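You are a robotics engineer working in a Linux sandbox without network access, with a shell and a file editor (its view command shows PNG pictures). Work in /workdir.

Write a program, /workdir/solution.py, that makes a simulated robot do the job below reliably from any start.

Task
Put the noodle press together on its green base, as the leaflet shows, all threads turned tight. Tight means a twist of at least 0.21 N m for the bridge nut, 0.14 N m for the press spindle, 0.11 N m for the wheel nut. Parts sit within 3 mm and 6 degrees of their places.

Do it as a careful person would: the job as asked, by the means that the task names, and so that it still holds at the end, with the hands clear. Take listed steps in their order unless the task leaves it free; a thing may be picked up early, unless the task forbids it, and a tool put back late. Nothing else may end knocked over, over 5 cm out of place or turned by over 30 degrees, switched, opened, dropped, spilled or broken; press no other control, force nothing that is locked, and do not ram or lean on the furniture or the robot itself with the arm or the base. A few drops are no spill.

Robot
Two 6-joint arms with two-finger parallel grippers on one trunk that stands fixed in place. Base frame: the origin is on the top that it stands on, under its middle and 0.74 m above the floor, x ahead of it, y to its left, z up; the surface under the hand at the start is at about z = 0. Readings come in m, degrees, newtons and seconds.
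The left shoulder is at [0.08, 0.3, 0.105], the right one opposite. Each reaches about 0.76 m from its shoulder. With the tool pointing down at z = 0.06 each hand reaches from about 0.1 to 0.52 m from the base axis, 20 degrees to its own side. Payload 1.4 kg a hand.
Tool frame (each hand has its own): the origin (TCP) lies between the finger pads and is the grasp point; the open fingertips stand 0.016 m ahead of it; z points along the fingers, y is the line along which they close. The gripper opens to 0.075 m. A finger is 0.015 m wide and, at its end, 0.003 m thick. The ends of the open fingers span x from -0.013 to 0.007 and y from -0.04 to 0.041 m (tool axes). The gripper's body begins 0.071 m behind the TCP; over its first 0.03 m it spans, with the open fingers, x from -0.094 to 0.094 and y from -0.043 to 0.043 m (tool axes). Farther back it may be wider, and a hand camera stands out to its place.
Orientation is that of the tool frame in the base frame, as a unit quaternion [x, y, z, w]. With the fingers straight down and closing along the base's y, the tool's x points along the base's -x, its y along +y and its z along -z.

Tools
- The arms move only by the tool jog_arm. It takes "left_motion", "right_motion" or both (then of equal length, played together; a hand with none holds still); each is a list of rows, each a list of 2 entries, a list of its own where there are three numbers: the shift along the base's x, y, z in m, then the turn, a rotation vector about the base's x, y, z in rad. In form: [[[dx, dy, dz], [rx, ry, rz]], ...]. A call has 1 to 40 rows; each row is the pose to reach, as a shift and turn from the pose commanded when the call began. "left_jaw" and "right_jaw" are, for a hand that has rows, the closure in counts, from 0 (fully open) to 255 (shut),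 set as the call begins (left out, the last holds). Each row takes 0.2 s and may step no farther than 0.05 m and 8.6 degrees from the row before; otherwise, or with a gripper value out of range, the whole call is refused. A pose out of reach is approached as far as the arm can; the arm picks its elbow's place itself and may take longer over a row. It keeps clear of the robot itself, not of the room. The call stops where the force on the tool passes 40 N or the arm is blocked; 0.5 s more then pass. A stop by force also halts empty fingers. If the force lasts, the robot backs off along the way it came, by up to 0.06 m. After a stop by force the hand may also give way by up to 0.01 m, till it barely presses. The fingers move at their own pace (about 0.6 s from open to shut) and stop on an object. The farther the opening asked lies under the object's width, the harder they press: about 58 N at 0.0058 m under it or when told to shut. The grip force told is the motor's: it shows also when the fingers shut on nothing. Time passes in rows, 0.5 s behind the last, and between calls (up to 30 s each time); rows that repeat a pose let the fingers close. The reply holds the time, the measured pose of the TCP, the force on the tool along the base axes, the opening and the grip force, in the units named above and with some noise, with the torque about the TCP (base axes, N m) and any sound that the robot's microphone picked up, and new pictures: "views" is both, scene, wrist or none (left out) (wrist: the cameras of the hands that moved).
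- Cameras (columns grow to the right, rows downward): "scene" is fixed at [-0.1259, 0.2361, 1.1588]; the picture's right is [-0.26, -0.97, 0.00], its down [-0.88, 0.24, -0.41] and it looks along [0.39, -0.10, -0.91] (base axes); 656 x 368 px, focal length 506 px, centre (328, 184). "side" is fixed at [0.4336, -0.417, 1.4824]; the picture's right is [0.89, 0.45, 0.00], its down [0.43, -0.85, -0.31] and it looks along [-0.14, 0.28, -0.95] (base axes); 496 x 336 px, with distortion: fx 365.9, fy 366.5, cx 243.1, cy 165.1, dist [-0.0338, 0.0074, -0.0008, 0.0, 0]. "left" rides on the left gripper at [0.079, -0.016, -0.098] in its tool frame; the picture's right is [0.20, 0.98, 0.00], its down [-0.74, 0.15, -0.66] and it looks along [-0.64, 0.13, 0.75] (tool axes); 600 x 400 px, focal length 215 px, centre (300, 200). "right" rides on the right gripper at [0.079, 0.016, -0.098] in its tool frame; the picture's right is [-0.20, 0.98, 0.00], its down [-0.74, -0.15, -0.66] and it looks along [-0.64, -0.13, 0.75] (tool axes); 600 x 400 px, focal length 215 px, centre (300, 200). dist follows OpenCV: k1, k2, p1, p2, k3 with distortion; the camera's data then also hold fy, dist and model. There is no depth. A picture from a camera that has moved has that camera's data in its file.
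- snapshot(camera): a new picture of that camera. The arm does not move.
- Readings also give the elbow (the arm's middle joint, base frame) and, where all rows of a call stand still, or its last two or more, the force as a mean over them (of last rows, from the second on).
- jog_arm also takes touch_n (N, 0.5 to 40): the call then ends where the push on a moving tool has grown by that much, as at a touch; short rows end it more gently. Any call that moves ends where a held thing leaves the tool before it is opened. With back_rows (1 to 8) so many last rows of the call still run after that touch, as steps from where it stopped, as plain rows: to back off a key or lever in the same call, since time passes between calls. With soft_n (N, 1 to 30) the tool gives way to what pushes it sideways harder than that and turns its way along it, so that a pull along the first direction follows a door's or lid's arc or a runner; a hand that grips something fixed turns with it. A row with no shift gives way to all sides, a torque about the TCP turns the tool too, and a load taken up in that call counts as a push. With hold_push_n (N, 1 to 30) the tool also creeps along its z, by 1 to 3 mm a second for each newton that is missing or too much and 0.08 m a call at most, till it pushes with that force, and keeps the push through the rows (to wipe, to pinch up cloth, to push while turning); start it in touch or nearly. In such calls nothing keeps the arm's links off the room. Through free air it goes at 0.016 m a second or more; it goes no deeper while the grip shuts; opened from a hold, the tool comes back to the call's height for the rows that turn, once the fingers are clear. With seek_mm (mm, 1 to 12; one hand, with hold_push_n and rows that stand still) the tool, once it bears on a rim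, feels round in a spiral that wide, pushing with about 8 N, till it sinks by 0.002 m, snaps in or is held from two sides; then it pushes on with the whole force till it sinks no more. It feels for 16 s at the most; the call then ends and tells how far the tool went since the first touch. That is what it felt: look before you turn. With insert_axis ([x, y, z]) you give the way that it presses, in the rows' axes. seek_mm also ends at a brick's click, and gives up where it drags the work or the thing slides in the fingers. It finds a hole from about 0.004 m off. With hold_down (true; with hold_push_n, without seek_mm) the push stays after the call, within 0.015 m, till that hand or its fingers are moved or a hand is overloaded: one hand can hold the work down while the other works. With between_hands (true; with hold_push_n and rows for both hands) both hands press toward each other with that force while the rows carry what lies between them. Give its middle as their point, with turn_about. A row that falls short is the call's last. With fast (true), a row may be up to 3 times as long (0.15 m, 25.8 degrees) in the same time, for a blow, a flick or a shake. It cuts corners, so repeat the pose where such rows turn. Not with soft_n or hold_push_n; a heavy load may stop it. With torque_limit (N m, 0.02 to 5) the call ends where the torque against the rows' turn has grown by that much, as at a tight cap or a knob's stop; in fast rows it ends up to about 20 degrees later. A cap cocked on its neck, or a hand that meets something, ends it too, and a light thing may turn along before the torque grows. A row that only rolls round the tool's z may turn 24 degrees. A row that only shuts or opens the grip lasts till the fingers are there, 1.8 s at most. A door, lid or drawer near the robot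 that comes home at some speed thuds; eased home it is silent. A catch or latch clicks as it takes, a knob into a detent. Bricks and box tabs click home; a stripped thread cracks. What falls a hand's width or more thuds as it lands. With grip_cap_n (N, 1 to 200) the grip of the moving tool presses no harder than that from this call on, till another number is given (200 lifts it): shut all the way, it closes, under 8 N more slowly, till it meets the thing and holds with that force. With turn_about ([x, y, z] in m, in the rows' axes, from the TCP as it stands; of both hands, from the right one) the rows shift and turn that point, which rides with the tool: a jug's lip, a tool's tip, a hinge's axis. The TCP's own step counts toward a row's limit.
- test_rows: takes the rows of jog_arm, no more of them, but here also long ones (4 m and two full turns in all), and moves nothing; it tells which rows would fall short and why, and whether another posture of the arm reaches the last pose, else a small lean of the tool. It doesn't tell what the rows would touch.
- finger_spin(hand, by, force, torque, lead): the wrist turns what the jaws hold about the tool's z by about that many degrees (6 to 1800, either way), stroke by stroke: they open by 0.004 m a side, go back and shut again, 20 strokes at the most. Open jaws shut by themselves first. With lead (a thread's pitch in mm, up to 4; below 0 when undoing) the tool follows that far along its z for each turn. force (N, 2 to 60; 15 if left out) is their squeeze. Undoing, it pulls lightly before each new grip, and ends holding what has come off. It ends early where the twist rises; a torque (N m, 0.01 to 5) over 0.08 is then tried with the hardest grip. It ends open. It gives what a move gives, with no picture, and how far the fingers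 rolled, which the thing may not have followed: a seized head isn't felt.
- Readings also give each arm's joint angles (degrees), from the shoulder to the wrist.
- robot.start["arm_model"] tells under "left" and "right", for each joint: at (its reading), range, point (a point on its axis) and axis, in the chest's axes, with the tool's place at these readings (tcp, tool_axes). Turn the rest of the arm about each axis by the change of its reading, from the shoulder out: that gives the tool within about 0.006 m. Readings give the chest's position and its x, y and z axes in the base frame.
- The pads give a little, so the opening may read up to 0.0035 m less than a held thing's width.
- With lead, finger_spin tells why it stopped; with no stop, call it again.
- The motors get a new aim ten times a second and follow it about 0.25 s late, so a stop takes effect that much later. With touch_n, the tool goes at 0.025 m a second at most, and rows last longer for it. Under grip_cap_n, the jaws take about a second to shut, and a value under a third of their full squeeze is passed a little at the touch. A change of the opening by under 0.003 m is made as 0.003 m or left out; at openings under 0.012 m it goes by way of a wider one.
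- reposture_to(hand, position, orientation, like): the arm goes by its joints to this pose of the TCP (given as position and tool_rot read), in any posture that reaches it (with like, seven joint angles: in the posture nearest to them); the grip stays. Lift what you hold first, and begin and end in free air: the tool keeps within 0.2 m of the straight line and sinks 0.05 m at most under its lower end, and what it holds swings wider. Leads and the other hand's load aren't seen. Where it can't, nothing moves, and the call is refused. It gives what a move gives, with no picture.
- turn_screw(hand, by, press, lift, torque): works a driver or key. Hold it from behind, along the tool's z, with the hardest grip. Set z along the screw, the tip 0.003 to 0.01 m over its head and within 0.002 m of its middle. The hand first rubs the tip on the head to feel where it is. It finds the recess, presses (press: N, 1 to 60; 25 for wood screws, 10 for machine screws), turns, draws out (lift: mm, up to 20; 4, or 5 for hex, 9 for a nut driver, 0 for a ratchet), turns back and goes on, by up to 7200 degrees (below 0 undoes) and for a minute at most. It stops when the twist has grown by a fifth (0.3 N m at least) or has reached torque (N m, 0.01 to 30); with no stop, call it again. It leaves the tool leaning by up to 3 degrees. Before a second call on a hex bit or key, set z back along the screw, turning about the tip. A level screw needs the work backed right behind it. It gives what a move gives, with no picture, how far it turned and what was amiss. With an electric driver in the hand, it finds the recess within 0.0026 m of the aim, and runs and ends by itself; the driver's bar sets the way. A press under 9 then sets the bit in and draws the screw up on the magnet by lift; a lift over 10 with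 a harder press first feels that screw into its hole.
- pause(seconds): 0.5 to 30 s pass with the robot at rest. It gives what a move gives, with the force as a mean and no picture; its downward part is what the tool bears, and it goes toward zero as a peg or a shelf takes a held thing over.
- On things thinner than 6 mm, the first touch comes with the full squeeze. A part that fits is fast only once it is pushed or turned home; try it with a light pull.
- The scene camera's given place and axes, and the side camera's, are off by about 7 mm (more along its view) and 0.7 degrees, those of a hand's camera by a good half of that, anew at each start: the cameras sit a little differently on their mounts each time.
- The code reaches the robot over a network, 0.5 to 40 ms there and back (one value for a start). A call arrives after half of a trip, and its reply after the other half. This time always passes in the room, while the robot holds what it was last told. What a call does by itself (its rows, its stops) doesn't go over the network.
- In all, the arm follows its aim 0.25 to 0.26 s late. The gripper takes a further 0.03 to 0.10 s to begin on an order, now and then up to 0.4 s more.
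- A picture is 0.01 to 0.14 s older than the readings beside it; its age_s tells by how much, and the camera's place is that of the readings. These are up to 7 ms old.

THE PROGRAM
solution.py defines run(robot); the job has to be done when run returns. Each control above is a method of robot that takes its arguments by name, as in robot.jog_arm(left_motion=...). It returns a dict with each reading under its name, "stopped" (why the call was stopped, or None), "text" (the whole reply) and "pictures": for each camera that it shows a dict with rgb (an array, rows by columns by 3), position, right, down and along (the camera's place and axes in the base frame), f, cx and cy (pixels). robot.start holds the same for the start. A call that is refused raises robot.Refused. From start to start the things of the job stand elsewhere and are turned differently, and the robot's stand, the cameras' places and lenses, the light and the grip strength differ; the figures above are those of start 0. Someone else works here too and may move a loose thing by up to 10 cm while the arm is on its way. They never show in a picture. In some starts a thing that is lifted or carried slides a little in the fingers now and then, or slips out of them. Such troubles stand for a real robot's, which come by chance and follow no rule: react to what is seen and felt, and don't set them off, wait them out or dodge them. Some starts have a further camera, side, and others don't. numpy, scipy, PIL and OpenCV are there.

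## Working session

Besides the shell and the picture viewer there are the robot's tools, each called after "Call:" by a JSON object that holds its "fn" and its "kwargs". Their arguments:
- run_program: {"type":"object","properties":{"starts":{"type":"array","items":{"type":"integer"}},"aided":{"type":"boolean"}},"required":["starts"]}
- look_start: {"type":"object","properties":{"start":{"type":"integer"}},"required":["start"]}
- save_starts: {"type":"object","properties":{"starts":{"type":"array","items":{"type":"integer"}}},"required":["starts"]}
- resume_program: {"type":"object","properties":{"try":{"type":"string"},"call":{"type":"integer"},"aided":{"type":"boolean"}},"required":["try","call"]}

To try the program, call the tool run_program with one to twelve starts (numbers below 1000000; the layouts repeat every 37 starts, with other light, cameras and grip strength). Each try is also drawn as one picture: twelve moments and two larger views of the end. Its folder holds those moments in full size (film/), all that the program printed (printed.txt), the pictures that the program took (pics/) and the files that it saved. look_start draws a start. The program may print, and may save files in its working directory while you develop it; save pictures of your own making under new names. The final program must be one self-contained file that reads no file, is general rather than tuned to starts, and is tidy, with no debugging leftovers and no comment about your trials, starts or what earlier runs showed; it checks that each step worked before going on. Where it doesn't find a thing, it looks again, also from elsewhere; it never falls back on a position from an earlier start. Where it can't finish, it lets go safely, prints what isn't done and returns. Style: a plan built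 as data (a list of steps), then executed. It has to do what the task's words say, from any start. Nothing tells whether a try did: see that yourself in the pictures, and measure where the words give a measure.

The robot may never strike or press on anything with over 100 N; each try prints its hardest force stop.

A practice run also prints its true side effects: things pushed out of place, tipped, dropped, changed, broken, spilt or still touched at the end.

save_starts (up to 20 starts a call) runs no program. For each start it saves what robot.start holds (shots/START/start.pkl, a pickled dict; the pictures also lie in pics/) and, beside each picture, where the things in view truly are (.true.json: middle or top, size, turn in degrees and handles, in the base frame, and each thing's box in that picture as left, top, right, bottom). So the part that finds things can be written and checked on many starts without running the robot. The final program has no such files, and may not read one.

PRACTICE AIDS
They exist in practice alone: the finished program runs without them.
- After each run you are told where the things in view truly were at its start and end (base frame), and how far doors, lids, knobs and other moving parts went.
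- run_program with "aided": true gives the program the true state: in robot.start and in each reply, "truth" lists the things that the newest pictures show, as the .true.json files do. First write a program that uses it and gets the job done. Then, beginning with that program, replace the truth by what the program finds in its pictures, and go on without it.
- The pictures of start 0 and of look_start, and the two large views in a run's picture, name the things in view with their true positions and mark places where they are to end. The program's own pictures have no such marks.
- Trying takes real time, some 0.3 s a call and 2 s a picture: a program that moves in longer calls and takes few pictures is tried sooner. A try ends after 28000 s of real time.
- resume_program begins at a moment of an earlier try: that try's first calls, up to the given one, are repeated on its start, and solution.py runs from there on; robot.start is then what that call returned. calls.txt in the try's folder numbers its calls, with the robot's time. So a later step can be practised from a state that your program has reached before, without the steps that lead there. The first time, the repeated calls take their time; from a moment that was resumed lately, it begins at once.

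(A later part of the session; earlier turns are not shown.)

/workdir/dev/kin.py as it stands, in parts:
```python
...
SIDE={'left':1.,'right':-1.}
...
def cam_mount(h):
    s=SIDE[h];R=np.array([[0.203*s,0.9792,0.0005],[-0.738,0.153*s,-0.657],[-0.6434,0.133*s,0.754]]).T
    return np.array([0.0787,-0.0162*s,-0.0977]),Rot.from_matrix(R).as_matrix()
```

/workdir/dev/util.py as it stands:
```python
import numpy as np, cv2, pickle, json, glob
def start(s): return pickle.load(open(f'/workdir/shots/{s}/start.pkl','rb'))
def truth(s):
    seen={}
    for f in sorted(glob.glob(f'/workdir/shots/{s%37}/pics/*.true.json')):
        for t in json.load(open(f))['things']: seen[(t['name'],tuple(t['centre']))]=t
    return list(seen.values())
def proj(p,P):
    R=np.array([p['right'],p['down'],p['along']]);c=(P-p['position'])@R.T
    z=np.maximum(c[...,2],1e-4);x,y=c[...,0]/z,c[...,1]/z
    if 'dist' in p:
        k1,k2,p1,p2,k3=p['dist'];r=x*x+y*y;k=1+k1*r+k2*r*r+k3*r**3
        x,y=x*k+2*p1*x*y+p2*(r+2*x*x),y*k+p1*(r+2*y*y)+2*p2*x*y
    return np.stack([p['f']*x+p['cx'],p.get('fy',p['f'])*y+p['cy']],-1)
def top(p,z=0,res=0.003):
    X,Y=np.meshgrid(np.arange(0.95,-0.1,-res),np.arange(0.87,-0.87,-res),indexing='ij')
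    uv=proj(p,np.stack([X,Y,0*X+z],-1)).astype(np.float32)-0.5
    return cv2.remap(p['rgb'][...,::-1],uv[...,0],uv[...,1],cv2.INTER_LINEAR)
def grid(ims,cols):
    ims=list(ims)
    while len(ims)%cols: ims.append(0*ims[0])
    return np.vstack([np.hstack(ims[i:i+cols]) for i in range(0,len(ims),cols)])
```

View /workdir/v/a.jpg

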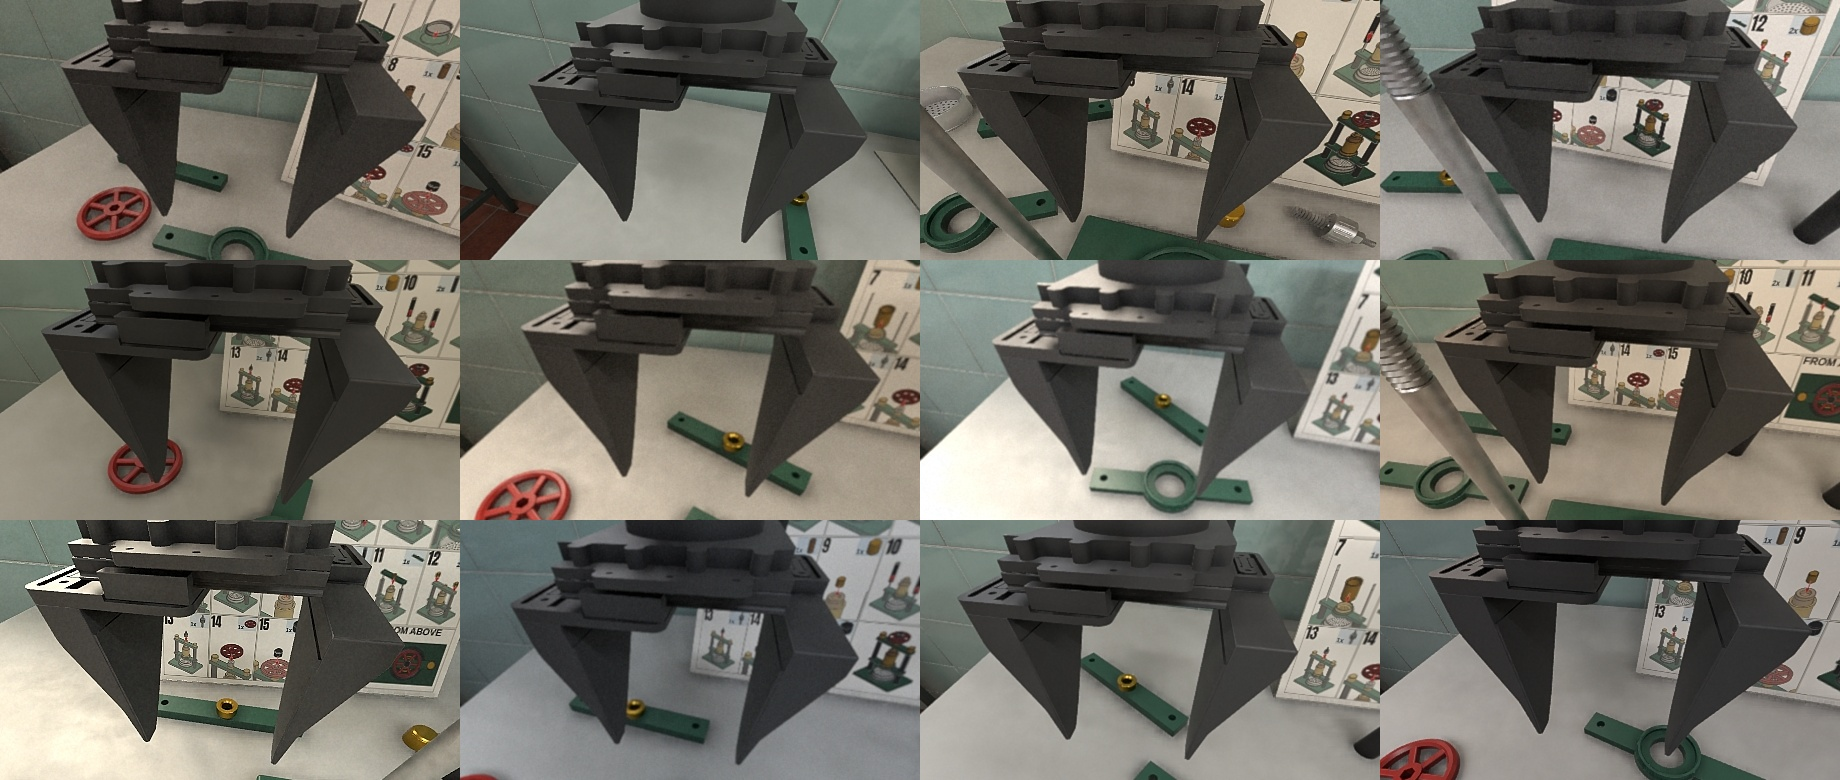

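```bash
cd /workdir/dev; cat > fing1.py <<'E'
from util import *
from kin import *
from scipy.optimize import least_squares
from scipy.ndimage import gaussian_filter1d
import scipy.sparse as sp, os
np.set_printoptions(precision=2,suppress=True,linewidth=200)
# symmetric finger points F*, plate points, body points (mm)
V0=dict(F1=(6.5,22.7,-65.7),F2=(6.5,22.7,-56),F3=(7,6.1,-17.5),F4=(6.5,1.2,11),F5=(6,0,12.3),F6=(-2,0,7),F7=(-43,0,-50),
 A1=(6,22.7,-71.5),A9=(-28,22.7,-70.5),A8=(6,-34,-66.5),A11=(6,-24,-66.5),A12=(4,-35.5,-66.5),A10=(-10,-35.5,-68),B8=(-28,22.7,-69),Bp=(-30,22.7,-74),Bq=(-70,22.7,-74),
 C1=(-10,-3,-70.5),C2=(-10,-26,-70.5))
names=list(V0);V=np.array([V0[k] for k in names],float)/1000;ix={k:i for i,k in enumerate(names)}
E=[(a,b,s) for s in (1,-1) for a,b in [('F1','F2'),('F2','F3'),('F3','F4'),('F4','F5'),('F5','F6'),('F6','F7')]]+[('A9','A1',1),('A11','A8',1),('A12','A10',1),('B8','F1',-1),('Bq','Bp',-1),('C1','C2',0)]
cnt={'F4':1,'F1':4,'F5':4,'A12':4,'A11':5,'Bq':6}
S=[(ix[a],ix[b],s,t) for a,b,s in E for t in (np.linspace(.15,.85,cnt.get(a,12)) if a!='F4' else [.5])]
S=np.array(S);ia,ib,sl,tt=S[:,0].astype(int),S[:,1].astype(int),S[:,2],S[:,3:]
cp,cR=cam_mount('left')
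def pts(V,w,dt=0):
    X=V[ia]*(1-tt-dt)+V[ib]*(tt+dt);X[:,1]=np.where(sl==0,X[:,1],sl*(X[:,1]+w/2));return X
def pr(X,m):
    c=(X-cp-m[...,None,:3])@(cR@Rot.from_rotvec(m[...,3:]).as_matrix());return 214.9*c[...,:2]/c[...,2:]+[300,200]
def nrm(V,w,m):
    d=pr(pts(V,w,.01),m)-pr(pts(V,w),m);d/=np.linalg.norm(d,axis=1)[:,None];return np.c_[-d[:,1],d[:,0]]*np.where(sl<0,-1,1)[:,None]
cams=[]
for s in range(37):
    d=start(s)
    for h in SIDE:
        ims=[(d['pictures'][h]['rgb'],.075)]
        f=f'../runs/006_start{s}/log.pkl'
        if os.path.exists(f): ims+=[(r['pictures'][h]['rgb'],.075) for n,c,r in pickle.load(open(f,'rb'))[1:] if h in r['pictures']][:3]
        if s==0 and h=='left': ims+=[(r['pictures'][h]['rgb'],r['left_gripper_width']) for n,c,r in pickle.load(open('../runs/005_start0/log.pkl','rb'))[9:10]]*4;print(ims[-1][1])
        cams.append([(cv2.GaussianBlur((i if h=='left' else i[:,::-1]).astype(np.float32).mean(2),(0,0),0.6),w) for i,w in ims])
samp=lambda im,u:cv2.remap(im,(u[...,0]-.5).astype(np.float32),(u[...,1]-.5).astype(np.float32),cv2.INTER_CUBIC)
M=np.zeros((74,6));g=np.stack(np.meshgrid(np.arange(-8,8.1,1),np.arange(-8,8.1,1),np.arange(-14,14.1,1.5)),-1).reshape(-1,3)/1000@cR.T
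U=pr(pts(V,.075),np.c_[g,0*g]);n=nrm(V,.075,M[0])
for k,c in enumerate(cams):
    im=cv2.GaussianBlur(np.log(c[0][0]+20),(0,0),2);gx,gy=np.gradient(im)[::-1]
    sc=np.clip(samp(gx,U)*n[:,0]+samp(gy,U)*n[:,1],-.02,.06).mean(1);M[k,:3]=g[sc.argmax()]
for L in (5,3,2,1.5,1.5):
    obs=[]
    for k,c in enumerate(cams):
        for im,w in c:
            u=pr(pts(V,w),M[k]);n=nrm(V,w,M[k]);s=np.arange(-L-3,L+3.1,.25)
            p=gaussian_filter1d(samp(im,u[:,None]+n[:,None]*s[:,None]),2.5,order=1)*4;a=p[:,12:-12].argmax(1)+12;r=np.arange(len(a))
            y0,y1,y2=p[r,a-1],p[r,a],p[r,a+1];ok=(y1>5)&(y1>y0)&(y1>y2)
            off=s[a]+.125*(y0-y2)/np.minimum(y0-2*y1+y2,-1e-9)
            obs.append((k,w,n,(n*u).sum(1)+np.where(ok,off,0),ok))
    nv=V.size
    for it in range(5):
        H=np.zeros((nv+444,)*2);b=np.zeros(nv+444);allr=[]
        for k,w,n,d,ok in obs:
            f=lambda V,m:((pr(pts(V,w),m)*n).sum(1)-d)*ok
            r=f(V,M[k]);J=np.array([(f(V+e.reshape(-1,3)*1e-6,M[k])-r)/1e-6 for e in np.eye(nv)]+[(f(V,M[k]+e*1e-6)-r)/1e-6 for e in np.eye(6)]).T
            W=1/(1+(r/(L/5))**2)/.3**2;i=np.r_[:nv,nv+6*k:nv+6*k+6];H[np.ix_(i,i)]+=J.T@(J*W[:,None]);b[i]+=J.T@(W*r);allr.append(r[ok])
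        pv=np.full(V.shape,1/.004**2)
        for k in('F5',): pv[ix[k],1]=1e8
        P=np.r_[pv.ravel(),np.tile([1/.004**2]*3+[1/.008**2]*3,74)];x=np.r_[V.ravel()-np.array(list(V0.values())).ravel()/1000,M.ravel()]
        dx=-np.linalg.solve(H+np.diag(P),b+P*x);V=V+dx[:nv].reshape(-1,3);M=M+dx[nv:].reshape(-1,6)
    print(L,np.median(abs(np.concatenate(allr))),len(np.concatenate(allr))/len(obs)/len(S))
for k,v in zip(names,V): print(k,v*1000)
print('cam frame std',(M[:,:3]@cR).std(0)*1000,np.degrees(M[:,3:].std(0)),'max',abs(M[:,:3]@cR).max(0)*1000,np.degrees(abs(M[:,3:]).max(0)));print(M[::2].mean(0)*1000,M[1::2].mean(0)*1000);print(M[:2]*1000)
pickle.dump((names,V,M),open('fing.pkl','wb'))
o=[]
for k in (0,1,16,17):
    im=cv2.cvtColor(cv2.resize(cams[k][0][0],None,fx=1.5,fy=1.5).astype(np.uint8),8)
    for u in pr(pts(V,.075),M[k]): cv2.circle(im,tuple((u*1.5).astype(int).tolist()),1,(0,0,255),-1)
    o.append(im[::-1,::-1][:400])
cv2.imwrite('../v/a.jpg',grid(o,2))
E
time python3 fing1.py
```

```text
0.0
5 0.1687117759447574 0.8504235618597321
3 0.11249975281970137 0.844710401891253
2 0.0889243391981438 0.8174743892829
1.5 0.08982465548928076 0.8138297872340425
1.5 0.0896458861389533 0.8175236406619385
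F1 [  2.68  27.21 -59.8 ]
F2 [  8.31  21.02 -50.9 ]
F3 [  8.16   6.12 -15.14]
F4 [ 7.87  1.67 10.93]
F5 [ 7.76 -0.24 12.87]
F6 [-4.55 -1.57  9.38]
F7 [-50.69   1.42 -41.89]
A1 [  4.81  20.56 -70.36]
A9 [-30.33  20.73 -70.25]
A8 [  7.48 -34.12 -65.17]
A11 [  8.47 -24.34 -65.4 ]
A12 [  4.07 -35.6  -66.03]
A10 [ -8.03 -35.46 -65.79]
B8 [-24.89  16.49 -71.63]
Bp [-30.14  23.76 -70.35]
Bq [-70.18  23.47 -70.63]
C1 [  0.76  -2.66 -71.71]
C2 [  0.76 -25.78 -71.69]
cam frame std [2.67 2.61 4.53] [0.27 0.41 0.26] max [ 9.22  7.86 11.14] [0.84 2.43 0.66]
[-0.5  -0.32 -0.05 -1.56 -0.78  2.29] [-0.01  1.25 -0.83  1.31 -1.78 -0.4 ]
[[ 0.72  3.35  1.53 -1.57  3.36 -0.86]
 [ 0.83  0.96 -3.33 -1.51 -2.69  1.72]]
real	0m11.866s
user	0m12.187s
sys	0m0.360s
```

View /workdir/v/a.jpg

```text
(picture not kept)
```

```bash
cd /workdir/dev; python3 - <<'E'
s=open('fing1.py').read()
a=s.index('V0=dict');b=s.index('names=')
s=s[:a]+'''V0=dict(F1=(8.2,21,-64.5),F2=(8.2,21,-52),F3=(8.2,6.1,-15.1),F4=(8,1.6,11),F5=(7.8,0,13),F6=(-3,0,9),F7=(-48,0,-44),
 A1=(8,21,-70.3),A9=(-28,21,-70.3),A8=(8,-34,-65.3),A11=(8,-24,-65.3),A12=(4,-35.5,-66),A10=(-8,-35.5,-66),B8=(-24,21,-65.3),Bp=(-26,21,-70.3),Bq=(-65,21,-70.3),
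 C1=(0.8,-3,-71.7),C2=(0.8,-26,-71.7),G2=(8.2,21,-55),G6=(-3,0,9),G7=(-43,0,-52))
'''+s[b:]
s=s.replace("[('F1','F2'),('F2','F3'),('F3','F4'),('F4','F5'),('F5','F6'),('F6','F7')]]+[","[('F3','F4'),('F4','F5')]]+[('A1','F2',1),('F2','F3',1),('F1','G2',-1),('G2','F3',-1),('F5','F6',1),('F6','F7',1),('F5','G6',-1),('G6','G7',-1),")
s=s.replace("'F1':4,","'F1':6,").replace("for L in (5,3,2,1.5,1.5)","for L in (7,5,4,3,2,1.5,1.5)").replace("1/.008**2","1/.005**2").replace("for k in('F5',)","for k in('F5','F6','G6')")
open('fing1.py','w').write(s)
E
python3 fing1.py
```

```text
0.0
7 0.1536274005488849 0.9111479028697572
5 0.134062106626601 0.881668506254599
4 0.10356861703019149 0.8632266372332598
3 0.09075304868142098 0.8179267844002943
2 0.08774055973663053 0.8681475349521707
1.5 0.08535740782184575 0.8731604120676969
1.5 0.08573335153340622 0.8658940397350994
F1 [  8.68  23.29 -63.41]
F2 [  8.19  21.93 -50.12]
F3 [  8.79   6.15 -14.9 ]
F4 [ 8.33  1.29 14.22]
F5 [ 5.63 -0.96 12.17]
F6 [-6.36 -0.02 12.9 ]
F7 [-51.09   1.53 -42.71]
A1 [  7.55  22.7  -69.25]
A9 [-26.91  20.03 -70.23]
A8 [  8.89 -33.79 -68.21]
A11 [  8.73 -23.62 -67.9 ]
A12 [  3.89 -35.23 -65.02]
A10 [ -8.32 -35.27 -65.12]
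B8 [-24.65  23.22 -63.44]
Bp [-27.32  14.12 -75.17]
Bq [-65.9   21.06 -69.83]
C1 [  0.9   -4.25 -71.31]
C2 [  0.97 -27.01 -71.34]
G2 [  8.69  23.31 -55.87]
G6 [-11.03  -0.63   8.27]
G7 [-50.52   1.12 -46.2 ]
cam frame std [2.58 2.6  4.63] [0.25 0.22 0.24] max [ 6.21  8.66 10.95] [0.58 0.71 0.53]
[ 0.06 -0.27  0.35 -1.08 -1.75  0.2 ] [ 0.56  1.04 -0.63  1.76 -0.63 -2.28]
[[ 1.31  3.29  1.7  -0.53  3.64 -2.29]
 [ 1.43  0.87 -3.14 -1.17 -2.37  0.15]]
```

```bash
cd /workdir/dev; python3 - <<'E'
s=open('fing1.py').read()
s=s.replace("[('F3','F4'),('F4','F5')]]","[('F3','F4')]]").replace("('Bq','Bp',-1),","")
s=s.replace("F4=(8,1.6,11),F5=(7.8,0,13),F6=(-3,0,9)","F4=(8,1.4,13),F5=(6,0,14.5),F6=(-6,0,12.9)").replace("G6=(-3,0,9)","G6=(-6,0,12.9)").replace("('F5','G6',-1),('G6','G7',-1)","('F5','F6',-1),('F6','F7',-1)").replace(",21,",",22.7,")
s=s.replace("pv=np.full(V.shape,1/.004**2)","pv=np.full(V.shape,1/.0005**2);pv[ix['F7']]=1/.003**2")
s=s.replace("o=[]\nfor k in (0,1,16,17)","""R_=np.array([np.where(ok,(pr(pts(V,w),M[k])*n).sum(1)-d,np.nan) for k,w,n,d,ok in obs])
for a,b,s in E:
    m=(ia==ix[a])&(ib==ix[b])&(sl==s);print(a,b,s,np.isfinite(R_[:,m]).mean().round(2),np.nanmedian(abs(R_[:,m])).round(2),np.nanmedian(R_[:,m],0))
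o=[]\nfor k in (0,1,16,17)""")
open('fing1.py','w').write(s)
E
python3 fing1.py | tail -42
```

```text
1.5 0.08467878941598883 0.8791278166278166
1.5 0.08447641034555886 0.8780108780108781
F1 [  8.31  23.26 -63.66]
F2 [  8.18  21.48 -50.61]
F3 [  8.33   6.17 -15.06]
F4 [ 7.77  1.57 13.02]
F5 [ 6.9  -0.42 13.5 ]
F6 [-5.86 -1.16  9.66]
F7 [-49.97   1.22 -42.24]
A1 [  7.39  22.42 -69.55]
A9 [-27.9   20.64 -70.17]
A8 [  7.71 -33.99 -65.16]
A11 [  8.11 -24.01 -65.07]
A12 [  4.   -35.53 -65.83]
A10 [ -8.   -35.49 -65.79]
B8 [-24.01  23.08 -63.78]
Bp [-26.   22.7 -70.3]
Bq [-65.   22.7 -70.3]
C1 [  0.57  -3.   -71.55]
C2 [  0.76 -26.   -71.63]
G2 [  8.27  23.3  -56.07]
G6 [-6.   0.  12.9]
G7 [-43.   0. -52.]
cam frame std [2.48 2.59 4.63] [0.25 0.22 0.26] max [ 6.04  8.17 11.07] [0.53 0.75 1.03]
[-0.31 -0.12  0.15 -1.27 -3.02  0.44] [ 0.13  1.13 -0.84  1.92 -1.52 -2.49]
[[ 0.88  3.35  1.49 -0.37  3.01 -2.18]
 [ 0.98  0.86 -3.36 -0.92 -2.38  0.09]]
F3 F4 1 0.94 0.07 [ 0.07  0.05  0.05  0.03  0.03  0.01  0.01  0.02  0.01 -0.01 -0.   -0.  ]
F3 F4 -1 0.9 0.05 [-0.04 -0.03 -0.04 -0.03 -0.02 -0.01 -0.02 -0.01 -0.01  0.   -0.    0.  ]
A1 F2 1 0.86 0.07 [ 0.    0.03 -0.04  0.02 -0.01 -0.01  0.   -0.   -0.02  0.02  0.02  0.03]
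F2 F3 1 0.96 0.06 [ 0.01  0.02 -0.   -0.   -0.   -0.01 -0.01 -0.   -0.02 -0.02 -0.01 -0.02]
F1 G2 -1 0.77 0.08 [-0.    0.01  0.01 -0.01 -0.01 -0.01]
G2 F3 -1 0.84 0.06 [ 0.   -0.02  0.    0.    0.    0.    0.01  0.01  0.02  0.03  0.01  0.02]
F5 F6 1 0.94 0.24 [ 0.25 -0.1  -0.45  0.13]
F6 F7 1 0.92 0.16 [ 0.25  0.05 -0.04 -0.04 -0.01  0.02 -0.02  0.    0.01  0.   -0.01 -0.  ]
F5 F6 -1 0.84 0.17 [-0.01 -0.1  -0.05  0.34]
F6 F7 -1 0.88 0.12 [ 0.16 -0.12 -0.17 -0.14 -0.09 -0.07 -0.06 -0.   -0.02  0.07  0.09  0.1 ]
A9 A1 1 0.86 0.08 [-0.03 -0.09 -0.01 -0.    0.    0.03  0.04  0.02  0.02  0.04  0.05 -0.12]
A11 A8 1 0.92 0.17 [ 0.12  0.02 -0.14 -0.21  0.28]
A12 A10 1 0.97 0.06 [ 0.02 -0.02  0.01  0.01]
B8 F1 -1 0.68 0.1 [-0.01 -0.02 -0.01 -0.02 -0.01  0.02  0.01 -0.01 -0.   -0.02  0.01 -0.  ]
C1 C2 0 0.94 0.1 [-0.04 -0.    0.02 -0.01  0.01 -0.    0.02  0.    0.01  0.02  0.   -0.07]
```

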